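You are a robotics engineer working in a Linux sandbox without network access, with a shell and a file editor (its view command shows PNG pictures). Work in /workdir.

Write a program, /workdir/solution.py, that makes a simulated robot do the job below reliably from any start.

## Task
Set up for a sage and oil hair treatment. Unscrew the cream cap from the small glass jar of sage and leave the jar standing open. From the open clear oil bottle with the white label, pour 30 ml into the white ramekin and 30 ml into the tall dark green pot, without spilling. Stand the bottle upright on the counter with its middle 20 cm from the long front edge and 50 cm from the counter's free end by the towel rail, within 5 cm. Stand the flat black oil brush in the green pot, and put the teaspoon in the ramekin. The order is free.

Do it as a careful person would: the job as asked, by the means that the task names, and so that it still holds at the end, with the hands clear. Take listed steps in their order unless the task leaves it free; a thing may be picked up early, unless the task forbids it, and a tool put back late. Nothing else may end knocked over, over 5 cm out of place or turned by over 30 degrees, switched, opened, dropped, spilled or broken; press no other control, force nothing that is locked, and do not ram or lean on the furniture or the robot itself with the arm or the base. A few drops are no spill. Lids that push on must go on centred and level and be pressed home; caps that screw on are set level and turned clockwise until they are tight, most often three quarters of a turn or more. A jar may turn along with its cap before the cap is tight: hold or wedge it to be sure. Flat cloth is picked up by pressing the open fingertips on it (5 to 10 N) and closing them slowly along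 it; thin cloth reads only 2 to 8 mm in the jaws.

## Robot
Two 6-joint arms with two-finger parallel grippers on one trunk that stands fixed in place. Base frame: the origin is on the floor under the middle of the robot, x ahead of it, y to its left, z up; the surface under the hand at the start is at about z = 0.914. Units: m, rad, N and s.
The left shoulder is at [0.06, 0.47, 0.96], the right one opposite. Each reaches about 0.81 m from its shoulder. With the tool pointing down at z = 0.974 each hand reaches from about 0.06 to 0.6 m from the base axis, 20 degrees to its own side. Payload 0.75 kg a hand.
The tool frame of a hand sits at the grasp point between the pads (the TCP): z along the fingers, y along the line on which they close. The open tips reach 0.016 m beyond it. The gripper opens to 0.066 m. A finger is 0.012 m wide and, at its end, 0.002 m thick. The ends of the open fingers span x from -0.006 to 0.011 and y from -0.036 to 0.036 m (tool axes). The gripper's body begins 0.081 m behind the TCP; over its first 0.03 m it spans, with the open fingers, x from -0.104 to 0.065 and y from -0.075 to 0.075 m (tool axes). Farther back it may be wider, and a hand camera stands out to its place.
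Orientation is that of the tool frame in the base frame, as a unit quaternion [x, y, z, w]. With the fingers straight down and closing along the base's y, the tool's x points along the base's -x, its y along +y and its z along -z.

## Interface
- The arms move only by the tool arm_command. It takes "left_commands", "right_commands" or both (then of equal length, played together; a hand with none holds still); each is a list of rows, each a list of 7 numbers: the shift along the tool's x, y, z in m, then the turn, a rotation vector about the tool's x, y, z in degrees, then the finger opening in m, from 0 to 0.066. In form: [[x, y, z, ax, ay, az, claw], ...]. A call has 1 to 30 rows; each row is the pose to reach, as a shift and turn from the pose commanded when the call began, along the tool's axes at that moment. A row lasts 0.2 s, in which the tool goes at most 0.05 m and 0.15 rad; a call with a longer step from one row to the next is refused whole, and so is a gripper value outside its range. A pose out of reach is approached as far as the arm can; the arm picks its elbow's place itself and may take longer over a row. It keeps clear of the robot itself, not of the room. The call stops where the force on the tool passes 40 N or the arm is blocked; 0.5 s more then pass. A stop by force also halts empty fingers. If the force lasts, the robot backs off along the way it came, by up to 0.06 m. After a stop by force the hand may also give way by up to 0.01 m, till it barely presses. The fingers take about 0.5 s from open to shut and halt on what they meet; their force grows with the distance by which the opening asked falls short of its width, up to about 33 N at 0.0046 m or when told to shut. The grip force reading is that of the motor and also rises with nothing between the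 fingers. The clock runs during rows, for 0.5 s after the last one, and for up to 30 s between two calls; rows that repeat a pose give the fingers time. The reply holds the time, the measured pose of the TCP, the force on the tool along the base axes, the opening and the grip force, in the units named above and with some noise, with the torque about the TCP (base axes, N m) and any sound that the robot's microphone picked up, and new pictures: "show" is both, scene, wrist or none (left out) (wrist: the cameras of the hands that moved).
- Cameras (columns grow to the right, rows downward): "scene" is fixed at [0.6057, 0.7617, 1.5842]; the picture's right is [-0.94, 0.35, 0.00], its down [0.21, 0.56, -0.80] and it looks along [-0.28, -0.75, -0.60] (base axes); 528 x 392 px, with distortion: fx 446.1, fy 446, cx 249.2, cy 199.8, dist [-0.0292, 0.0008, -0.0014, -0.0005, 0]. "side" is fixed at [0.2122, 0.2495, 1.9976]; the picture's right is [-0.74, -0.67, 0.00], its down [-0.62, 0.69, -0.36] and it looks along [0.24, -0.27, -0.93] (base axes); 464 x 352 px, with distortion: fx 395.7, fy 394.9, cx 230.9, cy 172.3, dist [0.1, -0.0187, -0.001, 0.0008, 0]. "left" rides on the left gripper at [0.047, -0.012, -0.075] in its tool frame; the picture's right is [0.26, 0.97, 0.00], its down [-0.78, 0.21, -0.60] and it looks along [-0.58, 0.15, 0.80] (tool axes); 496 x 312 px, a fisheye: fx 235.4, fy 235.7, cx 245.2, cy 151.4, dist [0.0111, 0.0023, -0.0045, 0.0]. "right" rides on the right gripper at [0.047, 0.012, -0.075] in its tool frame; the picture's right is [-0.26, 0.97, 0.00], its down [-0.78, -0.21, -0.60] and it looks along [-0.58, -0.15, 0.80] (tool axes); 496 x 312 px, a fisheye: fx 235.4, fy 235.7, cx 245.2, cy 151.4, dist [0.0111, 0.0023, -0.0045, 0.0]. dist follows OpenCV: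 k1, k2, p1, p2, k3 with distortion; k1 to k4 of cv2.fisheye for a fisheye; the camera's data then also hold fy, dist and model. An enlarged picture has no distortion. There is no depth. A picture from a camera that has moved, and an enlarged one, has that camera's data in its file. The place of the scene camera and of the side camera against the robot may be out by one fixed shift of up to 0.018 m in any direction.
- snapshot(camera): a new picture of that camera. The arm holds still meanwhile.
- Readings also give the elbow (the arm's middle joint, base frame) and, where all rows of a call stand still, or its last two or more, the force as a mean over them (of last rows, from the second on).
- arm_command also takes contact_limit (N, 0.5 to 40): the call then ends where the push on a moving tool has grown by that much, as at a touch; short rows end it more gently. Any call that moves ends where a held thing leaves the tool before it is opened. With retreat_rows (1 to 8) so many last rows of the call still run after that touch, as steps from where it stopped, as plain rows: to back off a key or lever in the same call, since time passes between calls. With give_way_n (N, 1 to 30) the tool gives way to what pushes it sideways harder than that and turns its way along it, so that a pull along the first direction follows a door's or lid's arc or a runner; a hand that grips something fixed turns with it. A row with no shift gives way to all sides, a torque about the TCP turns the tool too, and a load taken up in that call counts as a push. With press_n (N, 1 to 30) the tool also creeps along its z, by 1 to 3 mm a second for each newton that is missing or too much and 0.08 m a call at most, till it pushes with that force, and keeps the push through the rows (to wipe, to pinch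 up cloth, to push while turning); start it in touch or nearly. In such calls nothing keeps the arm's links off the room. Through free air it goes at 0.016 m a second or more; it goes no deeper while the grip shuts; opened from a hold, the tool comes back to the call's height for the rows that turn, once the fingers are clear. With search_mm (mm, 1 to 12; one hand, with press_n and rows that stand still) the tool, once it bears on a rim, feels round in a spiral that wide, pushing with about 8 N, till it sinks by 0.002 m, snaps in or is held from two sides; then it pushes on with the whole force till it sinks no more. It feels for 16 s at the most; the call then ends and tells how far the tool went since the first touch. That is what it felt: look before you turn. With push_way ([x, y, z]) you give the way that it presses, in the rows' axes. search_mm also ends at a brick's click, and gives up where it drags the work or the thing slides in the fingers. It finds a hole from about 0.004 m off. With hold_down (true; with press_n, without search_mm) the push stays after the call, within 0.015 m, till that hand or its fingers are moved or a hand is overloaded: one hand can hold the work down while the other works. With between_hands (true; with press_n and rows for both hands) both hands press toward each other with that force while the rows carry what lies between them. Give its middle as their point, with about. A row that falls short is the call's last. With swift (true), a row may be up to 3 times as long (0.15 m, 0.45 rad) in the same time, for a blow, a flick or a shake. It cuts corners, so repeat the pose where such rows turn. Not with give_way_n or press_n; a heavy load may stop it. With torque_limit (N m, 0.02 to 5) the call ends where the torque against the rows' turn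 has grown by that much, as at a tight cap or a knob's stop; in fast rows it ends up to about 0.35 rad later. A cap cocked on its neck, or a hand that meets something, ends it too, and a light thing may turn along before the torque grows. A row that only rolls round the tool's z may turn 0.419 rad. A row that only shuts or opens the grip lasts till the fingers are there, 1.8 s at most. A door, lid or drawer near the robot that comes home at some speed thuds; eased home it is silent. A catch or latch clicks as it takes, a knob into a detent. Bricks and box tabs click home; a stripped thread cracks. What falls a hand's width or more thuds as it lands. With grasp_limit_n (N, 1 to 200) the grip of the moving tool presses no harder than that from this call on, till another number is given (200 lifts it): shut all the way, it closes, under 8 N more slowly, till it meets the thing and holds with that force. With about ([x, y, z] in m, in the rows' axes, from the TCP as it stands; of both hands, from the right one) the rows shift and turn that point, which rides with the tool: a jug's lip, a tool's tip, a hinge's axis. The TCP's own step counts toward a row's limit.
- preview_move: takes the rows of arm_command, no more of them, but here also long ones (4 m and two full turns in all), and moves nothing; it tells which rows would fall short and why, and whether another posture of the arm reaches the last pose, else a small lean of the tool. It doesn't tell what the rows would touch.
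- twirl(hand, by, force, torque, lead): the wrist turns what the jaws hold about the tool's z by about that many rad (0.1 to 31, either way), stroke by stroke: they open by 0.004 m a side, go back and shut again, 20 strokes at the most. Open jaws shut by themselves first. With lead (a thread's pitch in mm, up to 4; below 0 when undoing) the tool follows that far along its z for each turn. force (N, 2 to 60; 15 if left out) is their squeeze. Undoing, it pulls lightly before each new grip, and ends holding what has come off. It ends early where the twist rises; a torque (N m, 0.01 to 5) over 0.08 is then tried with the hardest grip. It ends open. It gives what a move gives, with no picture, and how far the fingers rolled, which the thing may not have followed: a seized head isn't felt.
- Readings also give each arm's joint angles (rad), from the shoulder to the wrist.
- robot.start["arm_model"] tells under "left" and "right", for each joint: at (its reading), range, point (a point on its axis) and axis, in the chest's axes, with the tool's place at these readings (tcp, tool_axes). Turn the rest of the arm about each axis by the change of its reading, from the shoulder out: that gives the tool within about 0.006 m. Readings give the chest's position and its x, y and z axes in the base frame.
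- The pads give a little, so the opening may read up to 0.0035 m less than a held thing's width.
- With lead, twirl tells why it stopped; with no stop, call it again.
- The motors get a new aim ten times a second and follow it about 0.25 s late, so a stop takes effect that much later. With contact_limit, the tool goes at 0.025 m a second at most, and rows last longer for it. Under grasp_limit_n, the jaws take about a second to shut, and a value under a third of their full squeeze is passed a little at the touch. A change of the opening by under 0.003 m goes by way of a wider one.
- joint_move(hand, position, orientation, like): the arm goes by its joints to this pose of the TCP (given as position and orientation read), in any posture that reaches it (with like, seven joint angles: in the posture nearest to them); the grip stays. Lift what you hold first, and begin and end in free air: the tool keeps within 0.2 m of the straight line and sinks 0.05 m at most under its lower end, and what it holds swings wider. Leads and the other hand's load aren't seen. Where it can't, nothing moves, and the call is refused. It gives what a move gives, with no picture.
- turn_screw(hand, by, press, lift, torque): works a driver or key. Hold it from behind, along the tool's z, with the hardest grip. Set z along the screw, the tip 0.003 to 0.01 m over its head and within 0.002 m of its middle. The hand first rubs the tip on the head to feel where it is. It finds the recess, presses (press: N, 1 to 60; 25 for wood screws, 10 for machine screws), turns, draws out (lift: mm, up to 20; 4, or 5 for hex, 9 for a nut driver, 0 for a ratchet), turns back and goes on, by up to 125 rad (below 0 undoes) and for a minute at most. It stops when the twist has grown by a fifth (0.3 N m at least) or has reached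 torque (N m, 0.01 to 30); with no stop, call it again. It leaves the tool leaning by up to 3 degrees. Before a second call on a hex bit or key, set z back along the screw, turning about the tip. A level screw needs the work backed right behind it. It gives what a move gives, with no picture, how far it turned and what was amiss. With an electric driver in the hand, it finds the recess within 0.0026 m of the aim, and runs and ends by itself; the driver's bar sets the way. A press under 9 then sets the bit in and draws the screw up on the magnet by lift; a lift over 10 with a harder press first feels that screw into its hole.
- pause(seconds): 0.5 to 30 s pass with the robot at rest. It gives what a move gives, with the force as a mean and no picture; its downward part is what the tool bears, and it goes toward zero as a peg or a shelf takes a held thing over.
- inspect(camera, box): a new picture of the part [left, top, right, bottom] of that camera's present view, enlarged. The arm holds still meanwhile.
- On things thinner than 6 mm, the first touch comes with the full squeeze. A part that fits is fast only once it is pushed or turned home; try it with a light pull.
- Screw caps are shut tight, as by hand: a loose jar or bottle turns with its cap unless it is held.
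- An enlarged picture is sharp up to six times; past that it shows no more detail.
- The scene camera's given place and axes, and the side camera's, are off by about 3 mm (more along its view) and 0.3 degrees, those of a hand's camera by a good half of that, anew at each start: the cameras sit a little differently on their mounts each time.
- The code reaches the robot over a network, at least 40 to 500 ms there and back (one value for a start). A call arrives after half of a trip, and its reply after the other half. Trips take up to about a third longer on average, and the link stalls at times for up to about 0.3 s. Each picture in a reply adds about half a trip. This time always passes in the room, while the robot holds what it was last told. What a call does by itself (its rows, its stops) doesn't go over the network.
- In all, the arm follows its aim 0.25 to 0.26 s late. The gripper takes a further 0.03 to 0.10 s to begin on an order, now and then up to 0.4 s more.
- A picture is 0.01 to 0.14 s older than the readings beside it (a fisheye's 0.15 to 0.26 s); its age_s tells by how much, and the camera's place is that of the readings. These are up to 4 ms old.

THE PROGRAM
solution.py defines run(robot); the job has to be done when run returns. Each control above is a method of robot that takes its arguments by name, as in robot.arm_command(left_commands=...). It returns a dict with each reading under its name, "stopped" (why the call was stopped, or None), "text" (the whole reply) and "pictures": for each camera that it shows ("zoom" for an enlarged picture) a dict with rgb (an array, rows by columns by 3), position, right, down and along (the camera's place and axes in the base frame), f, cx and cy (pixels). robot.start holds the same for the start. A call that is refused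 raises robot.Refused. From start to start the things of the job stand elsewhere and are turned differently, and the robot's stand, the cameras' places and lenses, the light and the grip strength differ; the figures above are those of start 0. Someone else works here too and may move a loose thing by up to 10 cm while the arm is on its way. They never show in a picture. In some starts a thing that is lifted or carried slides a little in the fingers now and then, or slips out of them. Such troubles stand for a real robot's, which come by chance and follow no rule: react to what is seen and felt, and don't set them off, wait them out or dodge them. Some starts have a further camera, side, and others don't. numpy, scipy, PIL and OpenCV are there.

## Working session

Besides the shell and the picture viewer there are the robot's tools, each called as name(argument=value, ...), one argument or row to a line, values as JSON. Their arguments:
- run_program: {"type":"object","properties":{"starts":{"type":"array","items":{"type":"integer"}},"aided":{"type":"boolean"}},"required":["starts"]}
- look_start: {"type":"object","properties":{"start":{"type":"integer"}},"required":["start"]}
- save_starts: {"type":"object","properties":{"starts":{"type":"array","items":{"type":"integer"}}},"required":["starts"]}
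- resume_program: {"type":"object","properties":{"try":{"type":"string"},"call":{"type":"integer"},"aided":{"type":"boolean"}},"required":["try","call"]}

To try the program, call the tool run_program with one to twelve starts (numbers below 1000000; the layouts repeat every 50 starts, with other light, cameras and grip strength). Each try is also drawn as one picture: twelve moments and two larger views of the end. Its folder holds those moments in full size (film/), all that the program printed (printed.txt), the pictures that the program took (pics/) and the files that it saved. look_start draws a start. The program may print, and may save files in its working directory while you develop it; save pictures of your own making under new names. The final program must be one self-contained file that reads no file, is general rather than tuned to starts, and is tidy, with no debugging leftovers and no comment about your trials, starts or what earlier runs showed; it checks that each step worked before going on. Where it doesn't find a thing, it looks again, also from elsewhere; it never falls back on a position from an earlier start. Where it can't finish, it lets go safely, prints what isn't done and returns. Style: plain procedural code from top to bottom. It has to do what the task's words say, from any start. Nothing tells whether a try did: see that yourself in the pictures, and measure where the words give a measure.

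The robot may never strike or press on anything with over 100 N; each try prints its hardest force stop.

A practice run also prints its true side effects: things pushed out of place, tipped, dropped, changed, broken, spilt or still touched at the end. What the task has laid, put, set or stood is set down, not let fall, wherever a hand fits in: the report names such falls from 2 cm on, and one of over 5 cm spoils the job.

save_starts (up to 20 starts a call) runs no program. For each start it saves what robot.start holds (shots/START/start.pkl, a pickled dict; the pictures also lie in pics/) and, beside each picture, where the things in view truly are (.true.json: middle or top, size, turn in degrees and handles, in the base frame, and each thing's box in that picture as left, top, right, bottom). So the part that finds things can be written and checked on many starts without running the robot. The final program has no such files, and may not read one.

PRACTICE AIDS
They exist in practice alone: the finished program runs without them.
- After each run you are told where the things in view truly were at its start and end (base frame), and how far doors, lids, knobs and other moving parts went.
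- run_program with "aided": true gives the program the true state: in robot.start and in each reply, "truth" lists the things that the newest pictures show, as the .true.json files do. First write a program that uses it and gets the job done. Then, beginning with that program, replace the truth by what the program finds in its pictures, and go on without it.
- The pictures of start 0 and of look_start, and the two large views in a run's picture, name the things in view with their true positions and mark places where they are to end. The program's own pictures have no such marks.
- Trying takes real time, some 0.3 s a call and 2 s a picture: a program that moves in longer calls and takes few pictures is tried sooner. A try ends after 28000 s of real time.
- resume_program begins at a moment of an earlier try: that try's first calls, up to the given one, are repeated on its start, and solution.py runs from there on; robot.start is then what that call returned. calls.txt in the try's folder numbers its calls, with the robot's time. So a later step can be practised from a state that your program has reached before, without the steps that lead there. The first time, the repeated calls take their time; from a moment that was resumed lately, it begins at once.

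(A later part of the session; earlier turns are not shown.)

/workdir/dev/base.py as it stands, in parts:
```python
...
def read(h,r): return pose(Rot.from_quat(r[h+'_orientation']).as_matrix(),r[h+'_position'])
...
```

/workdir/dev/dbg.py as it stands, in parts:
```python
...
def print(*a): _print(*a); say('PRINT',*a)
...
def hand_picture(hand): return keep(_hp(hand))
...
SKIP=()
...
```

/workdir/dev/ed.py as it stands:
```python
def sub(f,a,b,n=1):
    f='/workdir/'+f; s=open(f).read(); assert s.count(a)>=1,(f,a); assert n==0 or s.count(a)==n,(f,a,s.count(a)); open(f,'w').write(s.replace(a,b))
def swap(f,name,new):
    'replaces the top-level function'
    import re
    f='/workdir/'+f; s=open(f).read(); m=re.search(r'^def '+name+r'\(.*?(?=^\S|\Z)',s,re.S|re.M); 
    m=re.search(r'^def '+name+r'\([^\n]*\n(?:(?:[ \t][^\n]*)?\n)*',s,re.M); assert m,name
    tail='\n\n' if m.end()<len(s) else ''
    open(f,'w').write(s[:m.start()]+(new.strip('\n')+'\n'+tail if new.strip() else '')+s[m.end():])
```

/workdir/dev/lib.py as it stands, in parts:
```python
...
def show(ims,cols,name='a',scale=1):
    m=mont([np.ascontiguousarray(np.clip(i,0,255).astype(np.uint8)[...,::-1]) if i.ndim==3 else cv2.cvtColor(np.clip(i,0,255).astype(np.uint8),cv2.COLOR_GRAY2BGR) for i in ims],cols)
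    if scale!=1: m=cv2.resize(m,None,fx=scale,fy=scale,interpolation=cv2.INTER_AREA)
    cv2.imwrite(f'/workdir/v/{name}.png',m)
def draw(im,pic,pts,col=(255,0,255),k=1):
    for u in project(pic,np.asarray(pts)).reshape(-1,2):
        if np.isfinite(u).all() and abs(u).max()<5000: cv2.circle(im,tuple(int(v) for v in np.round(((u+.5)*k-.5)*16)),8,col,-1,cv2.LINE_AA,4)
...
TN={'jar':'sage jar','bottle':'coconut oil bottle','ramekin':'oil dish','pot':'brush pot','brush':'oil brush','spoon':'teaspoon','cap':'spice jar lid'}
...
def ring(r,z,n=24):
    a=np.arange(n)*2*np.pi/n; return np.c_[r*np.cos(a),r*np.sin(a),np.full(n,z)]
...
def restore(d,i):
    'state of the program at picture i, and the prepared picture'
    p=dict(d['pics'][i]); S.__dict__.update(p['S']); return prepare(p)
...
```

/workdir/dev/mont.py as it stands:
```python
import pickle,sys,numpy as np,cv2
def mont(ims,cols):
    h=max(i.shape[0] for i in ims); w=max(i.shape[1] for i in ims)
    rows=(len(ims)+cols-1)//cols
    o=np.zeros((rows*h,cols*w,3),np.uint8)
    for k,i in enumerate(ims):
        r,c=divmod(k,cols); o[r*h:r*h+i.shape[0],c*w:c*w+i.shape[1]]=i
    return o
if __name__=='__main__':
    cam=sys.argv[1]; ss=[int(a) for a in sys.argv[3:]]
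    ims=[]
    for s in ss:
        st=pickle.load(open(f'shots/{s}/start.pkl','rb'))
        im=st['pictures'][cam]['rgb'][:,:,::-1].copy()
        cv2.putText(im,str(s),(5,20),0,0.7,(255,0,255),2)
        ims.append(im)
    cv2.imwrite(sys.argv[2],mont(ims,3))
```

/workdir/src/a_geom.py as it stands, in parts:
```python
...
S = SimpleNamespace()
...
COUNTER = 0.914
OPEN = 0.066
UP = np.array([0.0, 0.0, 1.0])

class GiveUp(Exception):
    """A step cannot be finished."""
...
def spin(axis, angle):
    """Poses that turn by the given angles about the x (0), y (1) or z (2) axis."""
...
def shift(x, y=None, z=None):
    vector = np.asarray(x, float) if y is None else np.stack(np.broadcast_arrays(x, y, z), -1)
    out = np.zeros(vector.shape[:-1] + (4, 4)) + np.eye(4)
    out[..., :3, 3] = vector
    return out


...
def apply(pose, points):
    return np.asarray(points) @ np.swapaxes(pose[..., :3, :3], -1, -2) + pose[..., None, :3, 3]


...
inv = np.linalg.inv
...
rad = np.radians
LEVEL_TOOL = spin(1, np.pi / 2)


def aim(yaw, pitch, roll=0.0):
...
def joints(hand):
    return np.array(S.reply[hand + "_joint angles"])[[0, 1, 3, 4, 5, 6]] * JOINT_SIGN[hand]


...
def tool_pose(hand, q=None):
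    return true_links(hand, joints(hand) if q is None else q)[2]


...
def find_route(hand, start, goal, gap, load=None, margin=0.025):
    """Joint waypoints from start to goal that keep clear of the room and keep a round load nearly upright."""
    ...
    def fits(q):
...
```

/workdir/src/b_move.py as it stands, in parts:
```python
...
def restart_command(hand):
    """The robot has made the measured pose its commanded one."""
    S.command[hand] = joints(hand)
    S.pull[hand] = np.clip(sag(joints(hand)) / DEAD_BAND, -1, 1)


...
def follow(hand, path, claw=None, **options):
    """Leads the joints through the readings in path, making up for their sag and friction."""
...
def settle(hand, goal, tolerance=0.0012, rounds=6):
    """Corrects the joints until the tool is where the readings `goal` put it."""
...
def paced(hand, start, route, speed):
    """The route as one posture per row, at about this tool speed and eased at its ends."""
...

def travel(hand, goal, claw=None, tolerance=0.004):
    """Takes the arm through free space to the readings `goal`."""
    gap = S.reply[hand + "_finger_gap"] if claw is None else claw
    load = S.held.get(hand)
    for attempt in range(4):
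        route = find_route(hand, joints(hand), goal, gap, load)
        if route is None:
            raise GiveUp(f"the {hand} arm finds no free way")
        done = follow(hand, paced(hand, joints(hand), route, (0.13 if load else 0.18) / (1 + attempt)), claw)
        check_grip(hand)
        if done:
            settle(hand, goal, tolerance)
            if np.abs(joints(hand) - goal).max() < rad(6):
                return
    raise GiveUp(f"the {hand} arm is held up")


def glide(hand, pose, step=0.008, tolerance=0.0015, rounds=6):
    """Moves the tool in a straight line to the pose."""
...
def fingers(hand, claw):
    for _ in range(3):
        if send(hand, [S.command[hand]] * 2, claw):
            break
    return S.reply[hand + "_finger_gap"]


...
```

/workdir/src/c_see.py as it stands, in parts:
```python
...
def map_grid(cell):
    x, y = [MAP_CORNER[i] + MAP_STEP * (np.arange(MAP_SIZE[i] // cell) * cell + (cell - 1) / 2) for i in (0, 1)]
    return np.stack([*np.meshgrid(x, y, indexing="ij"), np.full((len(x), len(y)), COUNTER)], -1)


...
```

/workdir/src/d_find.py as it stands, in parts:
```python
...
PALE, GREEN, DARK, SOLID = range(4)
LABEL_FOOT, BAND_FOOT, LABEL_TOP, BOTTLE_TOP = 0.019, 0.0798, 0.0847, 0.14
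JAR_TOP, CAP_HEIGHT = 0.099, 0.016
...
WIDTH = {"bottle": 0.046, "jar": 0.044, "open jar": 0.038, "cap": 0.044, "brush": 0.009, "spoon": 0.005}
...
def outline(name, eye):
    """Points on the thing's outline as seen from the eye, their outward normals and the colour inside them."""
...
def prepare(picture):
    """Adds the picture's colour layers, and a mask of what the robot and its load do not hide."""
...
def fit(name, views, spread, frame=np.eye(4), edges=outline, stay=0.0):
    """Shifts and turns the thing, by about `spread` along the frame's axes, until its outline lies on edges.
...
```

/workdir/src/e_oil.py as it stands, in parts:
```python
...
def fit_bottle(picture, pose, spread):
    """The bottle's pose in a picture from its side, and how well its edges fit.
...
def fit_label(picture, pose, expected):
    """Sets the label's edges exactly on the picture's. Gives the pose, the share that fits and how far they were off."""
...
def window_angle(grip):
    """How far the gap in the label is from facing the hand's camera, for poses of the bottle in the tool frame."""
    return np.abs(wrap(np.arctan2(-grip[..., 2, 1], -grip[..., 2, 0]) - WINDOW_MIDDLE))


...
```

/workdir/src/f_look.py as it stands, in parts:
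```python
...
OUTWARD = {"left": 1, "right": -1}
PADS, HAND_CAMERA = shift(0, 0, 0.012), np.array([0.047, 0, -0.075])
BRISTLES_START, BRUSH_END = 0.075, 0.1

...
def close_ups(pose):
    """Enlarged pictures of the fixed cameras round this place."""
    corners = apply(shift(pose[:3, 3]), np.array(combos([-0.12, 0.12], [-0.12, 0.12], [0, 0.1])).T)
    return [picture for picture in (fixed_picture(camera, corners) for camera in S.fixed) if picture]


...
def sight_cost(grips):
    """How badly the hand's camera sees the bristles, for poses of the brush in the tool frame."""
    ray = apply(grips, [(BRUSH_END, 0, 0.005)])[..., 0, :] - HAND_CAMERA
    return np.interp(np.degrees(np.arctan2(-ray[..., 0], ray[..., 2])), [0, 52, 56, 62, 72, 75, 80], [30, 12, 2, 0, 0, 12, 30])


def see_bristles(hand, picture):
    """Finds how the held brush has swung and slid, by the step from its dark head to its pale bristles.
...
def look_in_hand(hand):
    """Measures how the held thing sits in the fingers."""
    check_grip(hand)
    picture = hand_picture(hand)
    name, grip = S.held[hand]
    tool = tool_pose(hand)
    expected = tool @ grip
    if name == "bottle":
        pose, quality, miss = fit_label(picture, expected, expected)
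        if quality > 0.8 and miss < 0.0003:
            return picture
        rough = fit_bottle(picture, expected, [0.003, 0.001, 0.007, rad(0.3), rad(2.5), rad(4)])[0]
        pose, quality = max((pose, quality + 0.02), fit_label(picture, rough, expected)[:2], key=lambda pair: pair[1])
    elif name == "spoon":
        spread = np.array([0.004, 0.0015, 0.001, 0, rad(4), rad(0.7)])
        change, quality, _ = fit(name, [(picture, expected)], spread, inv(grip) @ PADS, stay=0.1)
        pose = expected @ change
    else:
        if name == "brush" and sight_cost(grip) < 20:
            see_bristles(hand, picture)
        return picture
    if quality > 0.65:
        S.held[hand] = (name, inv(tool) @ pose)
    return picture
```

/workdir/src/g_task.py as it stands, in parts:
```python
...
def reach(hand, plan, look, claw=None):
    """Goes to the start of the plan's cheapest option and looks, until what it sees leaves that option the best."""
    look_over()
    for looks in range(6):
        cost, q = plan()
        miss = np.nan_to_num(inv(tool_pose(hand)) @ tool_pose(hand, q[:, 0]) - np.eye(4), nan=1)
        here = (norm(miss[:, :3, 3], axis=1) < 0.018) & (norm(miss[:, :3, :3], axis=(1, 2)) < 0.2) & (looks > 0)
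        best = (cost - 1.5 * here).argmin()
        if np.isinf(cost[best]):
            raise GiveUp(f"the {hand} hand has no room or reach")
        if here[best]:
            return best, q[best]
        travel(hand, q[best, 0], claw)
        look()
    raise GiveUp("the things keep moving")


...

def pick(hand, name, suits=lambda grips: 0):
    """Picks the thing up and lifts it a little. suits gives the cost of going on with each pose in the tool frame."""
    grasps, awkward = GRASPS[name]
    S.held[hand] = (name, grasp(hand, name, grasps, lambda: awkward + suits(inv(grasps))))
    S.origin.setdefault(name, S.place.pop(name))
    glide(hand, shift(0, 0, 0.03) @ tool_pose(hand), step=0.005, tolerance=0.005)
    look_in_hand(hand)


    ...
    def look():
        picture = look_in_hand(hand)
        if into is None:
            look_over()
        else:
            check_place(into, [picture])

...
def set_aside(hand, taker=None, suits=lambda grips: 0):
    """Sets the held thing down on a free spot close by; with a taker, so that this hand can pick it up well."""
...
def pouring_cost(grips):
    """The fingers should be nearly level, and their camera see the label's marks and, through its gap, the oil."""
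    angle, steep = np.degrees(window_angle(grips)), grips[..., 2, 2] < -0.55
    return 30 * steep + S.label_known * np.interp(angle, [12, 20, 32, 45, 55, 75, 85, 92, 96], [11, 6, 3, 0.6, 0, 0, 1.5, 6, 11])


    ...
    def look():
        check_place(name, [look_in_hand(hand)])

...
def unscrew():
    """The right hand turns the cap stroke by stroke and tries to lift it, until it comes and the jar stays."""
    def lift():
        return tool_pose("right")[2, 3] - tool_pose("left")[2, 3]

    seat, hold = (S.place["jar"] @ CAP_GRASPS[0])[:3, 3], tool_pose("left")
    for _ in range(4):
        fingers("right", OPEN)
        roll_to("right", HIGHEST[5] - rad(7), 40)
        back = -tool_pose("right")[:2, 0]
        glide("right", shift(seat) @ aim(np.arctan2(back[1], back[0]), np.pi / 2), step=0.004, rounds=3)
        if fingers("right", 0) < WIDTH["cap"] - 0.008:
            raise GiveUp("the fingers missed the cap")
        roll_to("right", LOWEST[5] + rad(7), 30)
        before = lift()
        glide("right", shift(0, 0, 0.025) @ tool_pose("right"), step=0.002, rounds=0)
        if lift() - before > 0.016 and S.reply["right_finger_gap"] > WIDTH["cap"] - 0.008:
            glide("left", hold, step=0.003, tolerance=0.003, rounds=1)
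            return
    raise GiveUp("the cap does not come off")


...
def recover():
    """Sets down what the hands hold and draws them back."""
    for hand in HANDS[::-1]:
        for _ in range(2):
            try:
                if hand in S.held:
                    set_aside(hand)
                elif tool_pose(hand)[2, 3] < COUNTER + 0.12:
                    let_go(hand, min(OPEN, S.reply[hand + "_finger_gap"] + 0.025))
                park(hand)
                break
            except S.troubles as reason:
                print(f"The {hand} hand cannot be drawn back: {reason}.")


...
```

View /workdir/v/a.png

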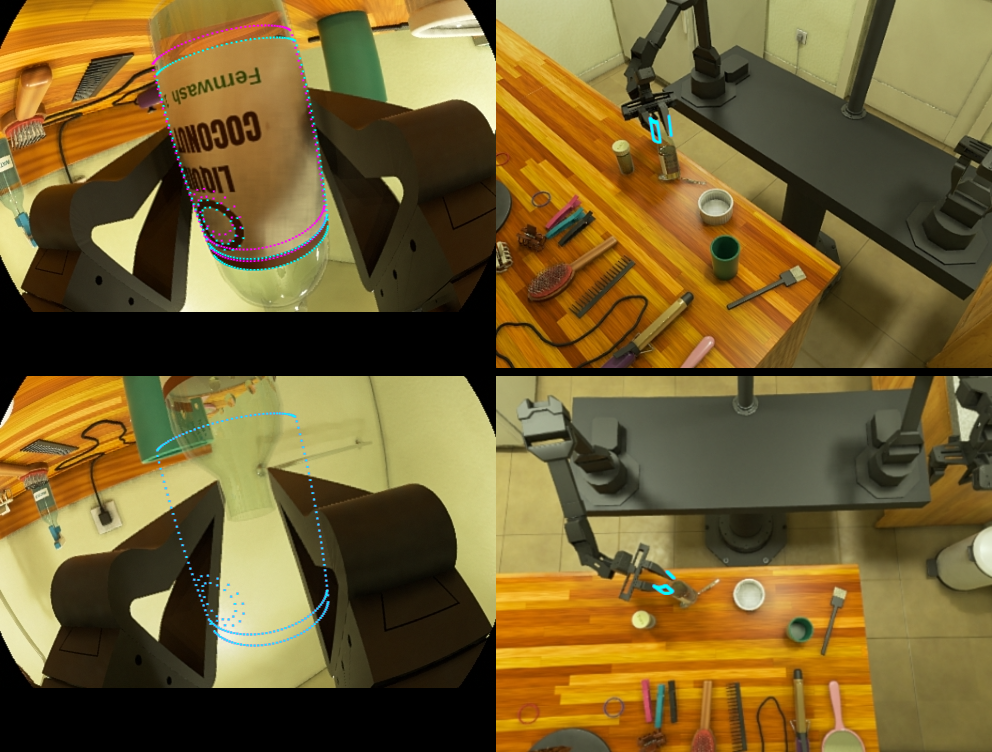

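```bash
cd /workdir; grep -v "reg \|   fit\|REPLY" runs/019_start282/trace.txt | awk '/===== unscrew/{f=1} f' | head -50 | cut -c1-230; sed -n 2p runs/019_start282/trace.txt | head -c 0; grep survey runs/019_start282/trace.txt | cut -c1-600; cat dev/judge.py
```

```text
[477 p221 t796] ===== unscrew the jar's cap
[482 p224 t802] look_at jar right d[-1.4, 0.6, 0.0] r[0.0, 0.0, 0.0] true[3, 2, 0] yaw-172 tilt0/0
[482 p224 t802] reach right [[20, 0, 99, -4, 43, 6], [19, 9, 92, -4, 41, 6]]
[485 p225 t805] look_at jar right d[-0.3, 0.2, 0.0] r[0.0, 0.0, 0.0] true[3, 2, 0] yaw-172 tilt0/0
[487 p225 t810]  glide right True [-0.1  2.2  0.6]
[488 p225 t812] fingers right 0 0.0435 z 0.0941 F [-10.5  -3.4  -0.4]
[491 p226 t815] in_hand right jar d[-0.0, 0.0, 0.0] r[-0.0, -0.0, 0.0] gap 0.0435 true[4, 3, -1] yaw-172 tilt0/1
[495 p229 t820] in_hand right jar d[-0.0, 0.0, 0.0] r[-0.0, -0.0, 0.0] gap 0.0435 true[3, 2, 0] yaw-172 tilt1/2
[497 p231 t820] PRINT While trying to unscrew the jar's cap: the right hand has no room or reach.
[502 p234 t825] in_hand right jar d[-0.0, 0.0, 0.0] r[-0.0, -0.0, 0.0] gap 0.0435 true[4, 2, 0] yaw-172 tilt0/1
[504 p236 t825] reach right [[42, 8, 94, -12, 42, 17], [42, 9, 98, -13, 37, 19]]
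[515 p236 t838] fingers right 0.066 0.066 z 0.0873 F [0.7 0.6 5.7]
[522 p239 t850] look_at jar right d[-4.6, -2.3, 0.0] r[0.0, 0.0, 0.0] true[2, 2, 0] yaw-172 tilt0/0
[522 p239 t850] reach right [[37, 9, 80, 4, 68, -10], [38, 15, 78, 4, 64, -9]]
[527 p240 t855] look_at jar right d[1.9, 0.0, 0.0] r[0.0, 0.0, 0.0] true[4, 2, 0] yaw-172 tilt0/0
[532 p240 t862]  glide right True [-1.6 -0.1 -1.4]
[533 p240 t864] fingers right 0 0.0432 z 0.091 F [ 0.2 -1.4  5.6]
[535 p241 t867] in_hand right jar d[-0.0, -0.0, 0.0] r[-0.0, -0.0, -0.0] gap 0.0432 true[3, 3, -1] yaw-172 tilt1/1
[539 p244 t870] in_hand right jar d[-0.0, -0.0, 0.0] r[-0.0, -0.0, -0.0] gap 0.0432 true[3, 3, -2] yaw-172 tilt1/1
[541 p246 t870] PRINT While trying to unscrew the jar's cap: the right hand has no room or reach.
[546 p249 t876] in_hand right jar d[-0.0, -0.0, 0.0] r[-0.0, -0.0, -0.0] gap 0.0432 true[4, 3, -1] yaw-172 tilt1/2
[548 p251 t876] reach right [[38, 15, 79, 4, 64, -9], [38, 15, 84, 4, 58, -10]]
[562 p251 t892] fingers right 0.066 0.0661 z 0.0896 F [3.8 3.1 2.9]
[569 p254 t904] look_at jar right d[-2.1, -1.8, 0.0] r[0.0, 0.0, -0.0] true[3, 1, 0] yaw-172 tilt0/0
[569 p254 t904] reach right [[37, 9, 80, 4, 68, -10], [37, 15, 78, 4, 64, -9]]
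[574 p255 t909] look_at jar right d[0.4, 0.4, 0.0] r[0.0, 0.0, -0.0] true[3, 2, 0] yaw-172 tilt0/0
[578 p255 t915]  glide right True [ 0.1 -2.1  1.7]
[579 p255 t916] fingers right 0 0.0442 z 0.0949 F [-7.9 -7.1 -0.4]
[582 p256 t919] in_hand right jar d[0.0, -0.0, 0.0] r[0.0, 0.0, 0.0] gap 0.0442 true[6, 2, 0] yaw-172 tilt0/0
[586 p259 t923] in_hand right jar d[0.0, -0.0, 0.0] r[0.0, 0.0, 0.0] gap 0.0442 true[6, 3, 1] yaw-172 tilt0/0
[588 p261 t923] reach right [[38, 9, 87, 4, 62, -9], [38, 10, 91, 4, 56, -10]]
[597 p261 t935] fingers right 0.066 0.0659 z 0.0922 F [0.8 0.7 6.4]
[606 p264 t950] look_at jar left d[-4.1, 1.8, 0.0] r[0.0, 0.0, -0.0] true[3, 6, 0] yaw-171 tilt0/0
[606 p264 t950] reach left [[-76, 51, 69, -68, -57, 53], [-70, 59, 46, -75, -48, 68]]
[615 p265 t959] look_at jar left d[-0.9, -0.1, 0.0] r[0.0, 0.0, -0.0] true[2, 5, 0] yaw-171 tilt0/0
[620 p265 t966]  glide left True [-1.1 -1.8  4.8]
[621 p265 t967] fingers left 0 0.0369 z 0.0438 F [-4.6  9.9  5.7]
[625 p268 t970] look_at jar right d[-1.5, -5.0, 0.0] r[0.0, 0.0, -0.0] true[2, 0, 0] yaw-171 tilt0/0
[625 p268 t970] reach right [[39, 27, 52, 1, 102, -22], [39, 27, 55, 1, 100, -22]]
[629 p269 t974] look_at jar right d[0.1, 0.8, 0.0] r[0.0, 0.0, -0.0] true[2, 1, 0] yaw-171 tilt0/0
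[631 p269 t978]  glide right True [-1.   1.   1.4]
[632 p269 t980] fingers right 0 0.0434 z 0.102 F [13.3  6.2  0.9]
[633 p269 t982] fingers right 0.066 0.0654 z 0.102 F [8.8 7.1 5.5]
[635 p269 t993]  roll right [167.8 167.6] [[432, -161, 1017], [437, -161, 958]] 0.0654
[640 p269 t998] fingers right 0 0.0439 z 0.102 F [-3.2 -1.2 -1.8]
[642 p269 t1011]  roll right [-167.8 -167.3] [[435, -162, 1021], [437, -161, 959]] 0.0439
[643 p269 t1014]  glide right True [-0.1 -0.1 -1.6]
[644 p269 t1015]  glide left True [1.5 0.8 0.1]
[645 p269 t1017]  glide right True [ 0.   0.  -0.1]
[646 p269 t1019] fingers left 0.066 0.066 z 0.0441 F [ 2.4 -7.  -0.6]
[0 p-1 t0] ===== survey the counter
[36 p19 t78] survey ['scene', 'side'] 0.399 0.328 [-0.001 -0.003] ['pot true[4, 4, 0] yaw12 tilt0/0', 'ramekin true[3, 1, 0] yaw-38 tilt0/0', 'jar true[5, 1, 0] yaw-172 tilt0/0', 'bottle true[3, 0, 0] yaw1 tilt0/0', 'brush true[1, 2, 0] yaw-0 tilt0/0', 'spoon true[4, 0, 0] yaw1 tilt0/0'] [array([ 0.3, -0.2,  0.3, -0.7, -2.3,  1.3]), array([ 0.2,  0.3, -0.3,  0.5,  0.4,  0.4])]
# judge.py prefix : end state of aided runs from the logged truth, with the notable trace lines
exec(open('/workdir/dev/lib.py').read())
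import re
for run in sorted(glob.glob(f'/workdir/runs/{sys.argv[1]}*')):
    if not os.path.exists(run+'/log.pkl'): print(run,'no log'); continue
    d=pickle.load(open(run+'/log.pkl','rb')); T={t['name']:t for t in d['start'].get('truth',[])}; T0=dict(T)
    for l in d['log']: T.update({t['name']:t for t in l['r'].get('truth') or []})
    c=lambda k,T=T: np.array(T[TN[k]]['centre']); e=T['counter front']['top']
    F=max(norm(l['r'][h+'_contact_force']) for l in d['log'] for h in HANDS if 'left_position' in l['r'])
    print(run[14:],'bottle %.0f tilt %s | brush %.0f z%.3f | spoon %.0f z%.3f | cap z%.3f | jar %.0f | F %.0f |'%(norm(c('bottle')[:2]-[e[0]+.065,e[1]+.28])*1e3,T[TN['bottle']].get('tilt'),norm((c('brush')-c('pot'))[:2])*1e3,c('brush')[2],norm((c('spoon')-c('ramekin'))[:2])*1e3,c('spoon')[2],c('cap')[2],norm(c('jar')-c('jar',T0))*1e3,F),{k:round(float(v),1) for k,v in d['S']['poured'].items()},'side' in d['S']['fixed'])
    for l in open(run+'/trace.txt'):
        if re.search(r'PRINT (?!All done)|SEARCH|MOVED|LEVEL None|BRISTLES False|Traceback|REPLY',l): print('     ',l.strip()[:170])
```

```bash
cd /workdir; cp -r src dev/src_bak8; cat > /tmp/e1.py <<'EOF'
exec(open('/workdir/dev/ed.py').read())
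swap('src/b_move.py','check_grip','''def by_neck(grips):
    return (inv(grips) @ PADS)[..., 2, 3] > NECK - 0.015


def check_grip(hand):
    """Gives up the step if the jaws tell that the load has slipped out, or the bottle down to its neck."""
    if hand in S.held:
        name, grip = S.held[hand]
        share = S.reply[hand + "_finger_gap"] / WIDTH[name]
        if share < 0.35:
            S.lost[name] = tool_pose(hand) @ S.held.pop(hand)[1]
            raise GiveUp(f"the {name} slipped out of the fingers")
        if share < 0.75 and name == "bottle" and not by_neck(grip):
            S.held[hand] = (name, grip @ shift(0, 0, (inv(grip) @ PADS)[2, 3] - NECK))
            raise GiveUp("the bottle slid down to its neck")
''')
swap('src/b_move.py','travel','''def travel(hand, goal, claw=None, tolerance=0.004):
    """Takes the arm through free space to the readings `goal`. With a load, a stop ends it, to let the caller look."""
    gap = S.reply[hand + "_finger_gap"] if claw is None else claw
    load = S.held.get(hand)
    for attempt in range(4):
        route = find_route(hand, joints(hand), goal, gap, load)
        if route is None:
            raise GiveUp(f"the {hand} arm finds no free way")
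        done = follow(hand, paced(hand, joints(hand), route, (0.13 if load else 0.18) / (1 + attempt)), claw)
        check_grip(hand)
        if done:
            settle(hand, goal, tolerance)
        if load or (done and np.abs(joints(hand) - goal).max() < rad(6)):
            return
    raise GiveUp(f"the {hand} arm is held up")
''')
sub('src/f_look.py','PADS, HAND_CAMERA = shift(0, 0, 0.012), np.array([0.047, 0, -0.075])\n','')
sub('src/a_geom.py','OPEN = 0.066\n','OPEN = 0.066\n')
sub('src/a_geom.py','LEVEL_TOOL = spin(1, np.pi / 2)\n','LEVEL_TOOL = spin(1, np.pi / 2)\nPADS, HAND_CAMERA = shift(0, 0, 0.012), np.array([0.047, 0, -0.075])\n')
sub('src/d_find.py','LABEL_FOOT, BAND_FOOT, LABEL_TOP, BOTTLE_TOP = 0.019, 0.0798, 0.0847, 0.14','LABEL_FOOT, BAND_FOOT, LABEL_TOP, NECK, BOTTLE_TOP = 0.019, 0.0798, 0.0847, 0.131, 0.14')
swap('src/f_look.py','look_in_hand','''def see_held_bottle(picture, expected):
    """The pose of the bottle in the picture of the hand that holds it, where it may have slid down, and how well it fits."""
    pose, quality, miss = fit_label(picture, expected, expected)
    if quality > 0.8 and miss < 0.0003:
        return expected, quality
    quality += 0.02
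    for slide in (0, 0.02, 0.04):
        if slide == 0 or quality < 0.85:
            slid = expected @ shift(0, 0, -slide)
            rough = fit_bottle(picture, slid, [0.003, 0.001, 0.007, rad(0.3), rad(2.5), rad(4)])[0]
            fine, share, _ = fit_label(picture, rough, slid)
            if share - 3 * slide > quality:
                pose, quality = fine, share - 3 * slide
    return pose, quality


def look_in_hand(hand):
    """Measures how the held thing sits in the fingers."""
    check_grip(hand)
    picture = hand_picture(hand)
    name, grip = S.held[hand]
    tool = tool_pose(hand)
    pose, quality = tool @ grip, 0
    if name == "bottle" and by_neck(grip):
        views = [(view, pose) for view in close_ups(pose)]
        change, quality, _ = fit(name, views, np.array([0.003, 0.002, 0.002, 0, rad(10), 0]), inv(grip) @ PADS)
        pose, quality = pose @ change, quality + 0.15
    elif name == "bottle":
        pose, quality = see_held_bottle(picture, pose)
    elif name == "spoon":
        spread = np.array([0.004, 0.0015, 0.001, 0, rad(4), rad(0.7)])
        change, quality, _ = fit(name, [(picture, pose)], spread, inv(grip) @ PADS, stay=0.1)
        pose = pose @ change
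    elif name == "brush" and sight_cost(grip) < 20:
        see_bristles(hand, picture)
    if quality > 0.65:
        S.held[hand] = (name, inv(tool) @ pose)
    return picture
''')
sub('src/g_task.py','best = (cost - 1.5 * here).argmin()','best = (cost - 1.5 * looks * here).argmin()')
sub('src/g_task.py','for looks in range(6):','for looks in range(8):')
sub('src/g_task.py','''    glide(hand, shift(0, 0, 0.03) @ tool_pose(hand), step=0.005, tolerance=0.005)
    look_in_hand(hand)
''','''    lift(hand)
''')
sub('src/g_task.py','''def pick(hand, name, suits=lambda grips: 0):''','''def lift(hand):
    glide(hand, shift(0, 0, 0.03) @ tool_pose(hand), step=0.005, tolerance=0.005)
    look_in_hand(hand)


def pick(hand, name, suits=lambda grips: 0):''')
sub('src/g_task.py','    def lift():\n','    def rise():\n')
sub('src/g_task.py','before = lift()','before = rise()')
sub('src/g_task.py','if lift() - before','if rise() - before')
sub('src/g_task.py','''    angle, steep = np.degrees(window_angle(grips)), grips[..., 2, 2] < -0.55
    return 30 * steep + ''','''    angle, unfit = np.degrees(window_angle(grips)), (grips[..., 2, 2] < -0.55) | by_neck(grips)
    return 30 * unfit + ''')
sub('src/g_task.py','''        for _ in range(2):
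            try:
                if hand in S.held:
                    set_aside(hand)
''','''        for first in (True, False, False):
            try:
                if hand in S.held:
                    if first:
                        lift(hand)
                    set_aside(hand)
''')
EOF
python3 /tmp/e1.py; cat dev/mk.sh; cat dev/only_brush.py; ls dev; grep -n "===== " runs/019_start282/trace.txt | head; python3 - <<'EOF'
exec(open('/workdir/dev/lib.py').read())
d=load('019_start282'); print(d['ckpt'].keys()); print([ (i,p['n'],p['camera']) for i,p in enumerate(d['pics'][30:40],30)])
EOF
```

```text
#!/bin/bash
# mk.sh [extra dev file]: debug build;  mk.sh final: the plain program
cd /workdir
if [ "$1" = final ]; then cat src/[a-y]_*.py > solution.py; else cat src/[a-y]_*.py dev/dbg.py ${1:+dev/$1.py} > solution.py; fi
python3 -m py_compile solution.py; python3 -m pyflakes solution.py 2>/dev/null | head; date
SKIP=('pour','stand the bottle','teaspoon','unscrew','jar back')
a1.py
a2.py
a3.py
a4.py
b4.py
base.py
common.py
dbg.py
dump.py
e1.py
e2.py
e3.py
ed.py
exp_pour.py
exp_press.py
exp_survey.py
fake.py
flow.py
hov.pkl
hov.py
hv.py
judge.py
jumps.py
layouts.pkl
lev.pkl
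lib.py
loc.py
lv10.py
lv11.py
lv4.py
lv5.py
lv6.py
lv7.py
lv8.py
lv9.py
m.py
mk.sh
mklev.py
mkside.py
mont.py
only_brush.py
pics.py
pl.sh
plan.py
slips.py
src_bak1
src_bak2
src_bak3
src_bak4
src_bak5
src_bak6
src_bak7
src_bak8
st2.py
strips.pkl
t1.py
t2.py
t_find.py
tab.py
tf.sh
tips.py
1:[0 p-1 t0] ===== survey the counter
25:[36 p19 t78] ===== pour 30 ml into the ramekin
153:[129 p50 t269] ===== pour 30 ml into the pot
343:[284 p126 t501] ===== stand the bottle at its place
505:[391 p194 t677] ===== put the teaspoon in the ramekin
549:[477 p221 t796] ===== unscrew the jar's cap
621:[678 p276 t1065] ===== put the jar back
647:[718 p294 t1112] ===== stand the brush in the pot
686:[818 p320 t1238] ===== pour 30 ml into the ramekin
757:[872 p354 t1327] ===== pour 30 ml into the pot
dict_keys([0, 36, 129, 284, 391, 477, 678, 718, 818, 872, 926, 980, 982, 984, 986])
[(30, 62, 'right'), (31, 66, 'right'), (32, 75, 'right'), (33, 76, 'scene'), (34, 77, 'side'), (35, 82, 'scene'), (36, 83, 'side'), (37, 88, 'scene'), (38, 89, 'side'), (39, 94, 'scene')]
```

```bash
cd /workdir; grep -l "ckpt\|CKPT" dev/*.py; ls runs | tail -30; ls runs | wc -l
```

```text
dev/dbg.py
015_start28
015_start33
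015_start39
016_start27
016_start32
016_start33
016_start40
016_start5
016_start6
017_start250
017_start251
017_start252
017_start253
017_start256
017_start260
017_start261
018_start262
018_start263
018_start264
018_start265
018_start279
018_start280
018_start281
019_start282
019_start284
019_start285
019_start286
019_start287
019_start288
019_start290
81
```

```bash
cd /workdir; cat > dev/resume.py <<'EOF'
RESUME=('019_start282',34,36); SKIP=('into the pot','teaspoon','unscrew','jar back','brush')
def survey():
    import glob
    run,i,ck=RESUME; d=pickle.load(open(f'/workdir/runs/{run}/log.pkl','rb'))
    p=pickle.load(open(f'/workdir/runs/{run}/p{i//25:02d}.pkl','rb'))[i%25]
    vars(S).update({k:v for k,v in p['S'].items() if k!='reply'}); TRUTH.update(p['truth'])
    S.fixed={c:prepare(dict(q)) for c,q in d['S']['fixed'].items()}
    S.map={c:(*v,map_grid(c)) for c,v in d['map'].items()}; S.sightings=d['ckpt'][ck]['sightings']
    if S.reply.get('stopped'): restart_command('right')
    try: check_grip('right')
    except GiveUp as e: print(e); recover()
def NO_SIDE(robot): return False
EOF
bash dev/mk.sh resume
```

```text
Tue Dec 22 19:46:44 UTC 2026
```

resume_program(
  try="019_start282",
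  call=78,
  aided=true,
)

```text
start 282: the program ran to its end; ended at 303 s after 107 calls; force stops 1, the hardest at 40 N; side effects: none; picture: runs/020_start282/film.png
truly, at the start (base frame, m): sage jar middle [0.555, -0.303, 0.961], turned 172.0 degrees; coconut oil bottle middle [0.601, -0.09, 0.984], turned -1.0 degrees; oil dish middle [0.489, -0.009, 0.937], turned 38.0 degrees; brush pot middle [0.593, 0.125, 0.964], turned -12.0 degrees; counter front top [0.535, -0.45, 0.914], turned -180.0 degrees; oil brush middle [0.569, 0.23, 0.918], turned 160.0 degrees; teaspoon middle [0.477, -0.154, 0.921], turned -54.0 degrees; spice jar lid middle [0.555, -0.303, 1.005], turned 172.0 degrees
truly, at the end (base frame, m): sage jar middle [0.555, -0.303, 0.961], turned 172.0 degrees; coconut oil bottle middle [0.592, -0.174, 0.984], turned -12.0 degrees; oil dish middle [0.489, -0.009, 0.937], turned 38.0 degrees; brush pot middle [0.593, 0.125, 0.964], turned -12.0 degrees; counter front top [0.535, -0.45, 0.914], turned -180.0 degrees; oil brush middle [0.569, 0.23, 0.918], turned 160.0 degrees; teaspoon middle [0.475, -0.155, 0.921], turned -54.0 degrees; spice jar lid middle [0.555, -0.303, 1.005], turned 172.0 degrees
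truly, parts that move: black clip lever turns from 0 (shut) to 34 (open) degrees: -0 at the start, -0 to -0 on the way, -0 at the end; pink clip lever turns from 0 (shut) to 34 (open) degrees: -0 at the start, -0 to -0 on the way, -0 at the end; teal clip lever turns from 0 (shut) to 34 (open) degrees: -0 at the start, -0 to -0 on the way, -0 at the end; top end chest drawer slides from 0 (shut) to 455 (open) mm: 0 at the start, 0 to 0 on the way, 0 at the end; curling iron clamp turns from 0 (shut) to 24 (open) degrees: -0 at the start, -0 to -0 on the way, -0 at the end; brown claw clip wing turns from 0 (shut) to 58 (open) degrees: -0 at the start, -0 to -0 on the way, -0 at the end
the bottle slid down to its neck
Not done: pour 30 ml into the pot; put the teaspoon in the ramekin; unscrew the jar's cap; put the jar back; stand the brush in the pot.
```

```bash
cd /workdir; grep -v "reg " runs/020_start282/trace.txt | head -48 | cut -c1-200; grep POURED runs/020_start282/trace.txt
```

```text
[0 p-1 t162] ===== survey the counter
[0 p-1 t162] PRINT the bottle slid down to its neck
[4 p2 t164]    fit bottle [1, 2] 0.743 1 d[25.2, 41.1, 5.3] r[16.2, -9.5, 0.0]
[4 p2 t164] in_hand right bottle d[25.2, 41.1, 5.3] r[16.2, -9.5, 0.0] gap 0.0211 true[3, -1, 3] yaw15 tilt25/16
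[10 p7 t169]    fit bottle [6, 7] 0.707 1 d[-3.7, -6.7, -0.9] r[-4.2, 2.5, -0.0]
[10 p7 t169] in_hand right bottle d[-3.7, -6.7, -0.9] r[-4.2, 2.5, -0.0] gap 0.0211 true[5, 3, 5] yaw18 tilt5/13
[12 p9 t169] reach right [[8, 2, 100, 56, 67, -87], [8, 3, 104, 59, 63, -92]]
[25 p9 t186] fingers right 0.066 0.0659 z 0.144 F [-0.4 -0.1  0.8]
[27 p9 t193] ===== pour 30 ml into the ramekin
[31 p13 t193]    fit bottle [12, 13] 0.632 1 d[-8.9, -10.3, 0.0] r[0.0, 0.0, 0.0]
[31 p13 t193]    fit bottle [12, 13] 0.688 1 d[1.8, 5.3, 0.0] r[0.0, 0.0, 0.0]
[34 p14 t200]    fit bottle [14] 0.78 1 d[-14.5, 4.3, -1.0] r[0.0, 0.0, -4.2]
[34 p14 t200]    fit bottle [14] 0.876 1 d[-0.9, -0.4, 0.1] r[0.0, 0.0, -1.5]
[34 p14 t200]    fit bottle [14] 0.906 1 d[-1.3, -0.2, 0.2] r[0.0, 0.0, -2.8]
[34 p14 t200]    fit bottle [14] 0.906 1 d[0.1, -0.0, -0.1] r[0.0, 0.0, -0.1]
[34 p14 t200]    fit bottle [14] 0.903 1 d[-15.9, 2.4, 2.4] r[0.0, 0.0, -1.9]
[34 p14 t200]    fit bottle [14] 0.904 1 d[-0.8, 0.1, -0.2] r[0.0, 0.0, -0.3]
[34 p14 t200]    fit bottle [14] 0.911 1 d[-16.2, 2.4, -3.7] r[0.0, 0.0, -2.5]
[34 p14 t200]    fit bottle [14] 0.905 1 d[-0.4, 0.0, -0.1] r[0.0, 0.0, -0.1]
[34 p14 t200] look_at bottle right d[-6.6, -14.7, 0.0] r[0.0, 0.0, -21.7] true[7, -1, 0] yaw-4 tilt0/0
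[34 p14 t200] reach right [[58, 5, 125, -81, 67, 124], [47, 8, 120, -86, 59, 120]]
[40 p15 t207]    fit bottle [15] 0.876 1 d[-1.8, -0.4, 2.5] r[0.0, 0.0, -3.8]
[40 p15 t207]    fit bottle [15] 0.874 1 d[0.4, -0.2, 0.0] r[0.0, 0.0, -0.5]
[40 p15 t207]    fit bottle [15] 0.877 1 d[-0.1, 0.0, 0.0] r[0.0, 0.0, -1.8]
[40 p15 t207]    fit bottle [15] 0.873 1 d[0.4, -0.1, 0.1] r[0.0, 0.0, -0.3]
[40 p15 t207]    fit bottle [15] 0.878 1 d[-1.6, -0.6, 5.4] r[0.0, 0.0, -2.3]
[40 p15 t207]    fit bottle [15] 0.873 1 d[0.4, -0.1, 0.2] r[0.0, 0.0, -0.2]
[40 p15 t207]    fit bottle [15] 0.878 1 d[-1.4, -0.6, -0.4] r[0.0, 0.0, -2.0]
[40 p15 t207]    fit bottle [15] 0.873 1 d[0.0, 0.0, 0.0] r[0.0, 0.0, 0.0]
[40 p15 t207] look_at bottle right d[-1.0, 0.8, 0.0] r[0.0, 0.0, -0.2] true[6, 0, 0] yaw-4 tilt0/0
[45 p15 t214]  glide right True [-0.3  1.2  0.3]
[46 p15 t216] fingers right 0 0.0439 z 0.0478 F [-7.2 -4.9  5. ]
[49 p16 t219]    fit label 0.82 1 d[3.1, -2.1, 1.5] r[0.1, 0.4, -4.2]
[49 p16 t219]    fit bottle [16] 0.938 1 d[-2.0, 0.9, 2.3] r[0.2, 0.8, 0.2]
[49 p16 t219]    fit bottle [16] 0.945 1 d[0.1, 0.1, 0.0] r[-0.1, -0.2, -0.3]
[49 p16 t219]    fit label 0.985 0.1 d[0.9, -0.4, 0.2] r[-0.2, -0.6, -0.4]
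[49 p16 t219] in_hand right bottle d[-0.9, 0.6, 2.5] r[0.0, 0.1, -0.5] gap 0.0439 true[5, 0, 3] yaw-4 tilt1/0
[53 p19 t223]    fit label 0.989 0.371 d[-0.5, -0.2, 0.1] r[0.1, 0.2, 0.2]
[53 p19 t223]    fit bottle [19] 0.95 1 d[-0.9, 0.3, -0.0] r[0.1, 0.7, 1.2]
[53 p19 t223]    fit bottle [19] 0.948 1 d[0.0, 0.0, 0.0] r[0.0, 0.0, 0.0]
[53 p19 t223]    fit label 0.989 0.267 d[0.5, -0.5, 0.1] r[-0.1, -0.5, -1.0]
[53 p19 t223] in_hand right bottle d[-0.5, -0.2, 0.1] r[0.1, 0.2, 0.2] gap 0.0439 true[6, 0, 3] yaw-3 tilt0/1
[55 p21 t223]    fit ramekin [20, 21, 19] 0.933 1 d[0.7, 1.1, 0.0] r[0.0, 0.0, 0.0]
[55 p21 t223] check_place ramekin d[0.7, 1.1, 0.0] r[0.0, 0.0, 0.0] true[4, 2, 0] yaw-38 tilt0/0
[55 p21 t223] reach right [[54, 20, 95, -84, 46, 102], [49, 28, 86, -84, 41, 3]]
[58 p22 t228]    fit label 0.96 0.312 d[-0.4, 0.2, -0.4] r[0.0, 0.3, -0.1]
[58 p22 t228]    fit bottle [22] 0.944 1 d[-0.8, 0.6, -0.3] r[0.3, 0.5, -0.3]
[58 p22 t228]    fit bottle [22] 0.945 1 d[-0.0, 0.1, 0.0] r[0.0, 0.2, 0.1]
[66 p25 t243] POURED ramekin want 18.6 got 21.0 sum 21.0 left 99.8 e 0.14 miss 2.5
[74 p28 t259] POURED ramekin want 6.0 got 6.6 sum 27.6 left 93.2 e 0.20 miss 2.4
[82 p31 t273] POURED ramekin want 2.1 got 3.0 sum 30.5 left 90.3 e 0.24 miss 2.0
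```

```bash
cd /workdir; cat > /tmp/n1.py <<'EOF'
exec(open('/workdir/dev/lib.py').read())
d=load('020_start282'); ims=[]
for pair in ((1,2),(6,7)):
  for use in (pair,pair[:1]):
    for spread in ([.003,.002,.002,0,10,0],[.003,.002,.007,2,10,0],[.003,.003,.007,3,10,0]):
        ps=[restore(d,i) for i in use]; name,grip=S.held['right']; pose=tool_pose('right')@grip
        sp=np.array(spread,float); sp[3:]=rad(sp[3:])
        ch,q,_=fit(name,[(p,pose) for p in ps],sp,inv(grip)@PADS); n=pose@ch
        t=ps[0]['truth'][TN['bottle']]
        print(use,spread,round(q,2),(apply(n,[[0,0,.07]])[0]-t['centre']).round(3),np.degrees(n[:2,2]).round(),t['tilt'],'pads',(inv(n)@tool_pose('right')@PADS)[:3,3].round(3))
    if len(use)==2:
      for p in ps:
        im=p['rgb'].copy(); draw(im,p,apply(n,outline('bottle',apply(inv(n),[p['pose'][:3,3]])[0])[0]),(0,255,255)); draw(im,p,apply(n,ring(.024,0)),(255,0,255)); draw(im,p,apply(n,ring(.011,.14)),(255,0,255)); ims.append(cv2.resize(im,(496,496)))
show(ims,2)
EOF
python3 /tmp/n1.py
```

```text
(1, 2) [0.003, 0.002, 0.002, 0, 10, 0] 0.74 [ 0.003 -0.001  0.003] [-10. -22.] 16 pads [0.006 0.01  0.129]
(1, 2) [0.003, 0.002, 0.007, 2, 10, 0] 0.77 [ 0.002 -0.     0.001] [ -9. -16.] 16 pads [0.003 0.003 0.132]
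(1, 2) [0.003, 0.003, 0.007, 3, 10, 0] 0.77 [ 0.002 -0.     0.001] [ -8. -16.] 16 pads [0.003 0.003 0.132]
(1,) [0.003, 0.002, 0.002, 0, 10, 0] 0.78 [ 0.001 -0.005 -0.   ] [-10. -22.] 16 pads [0.01  0.013 0.13 ]
(1,) [0.003, 0.002, 0.007, 2, 10, 0] 0.81 [ 0.002 -0.001 -0.   ] [ -9. -17.] 16 pads [0.005 0.005 0.132]
(1,) [0.003, 0.003, 0.007, 3, 10, 0] 0.8 [ 0.001 -0.003 -0.001] [-10. -18.] 16 pads [0.008 0.008 0.132]
(6, 7) [0.003, 0.002, 0.002, 0, 10, 0] 0.71 [0.005 0.003 0.005] [1. 5.] 13 pads [0.004 0.008 0.131]
(6, 7) [0.003, 0.002, 0.007, 2, 10, 0] 0.78 [0.005 0.003 0.005] [-1.  7.] 13 pads [0.006 0.005 0.131]
(6, 7) [0.003, 0.003, 0.007, 3, 10, 0] 0.78 [0.005 0.003 0.005] [-1.  7.] 13 pads [0.006 0.005 0.131]
(6,) [0.003, 0.002, 0.002, 0, 10, 0] 0.76 [0.005 0.002 0.003] [2. 8.] 13 pads [0.003 0.005 0.132]
(6,) [0.003, 0.002, 0.007, 2, 10, 0] 0.81 [0.005 0.003 0.005] [0. 9.] 13 pads [0.004 0.003 0.131]
(6,) [0.003, 0.003, 0.007, 3, 10, 0] 0.81 [0.005 0.003 0.005] [-1.  7.] 13 pads [0.005 0.004 0.131]
```

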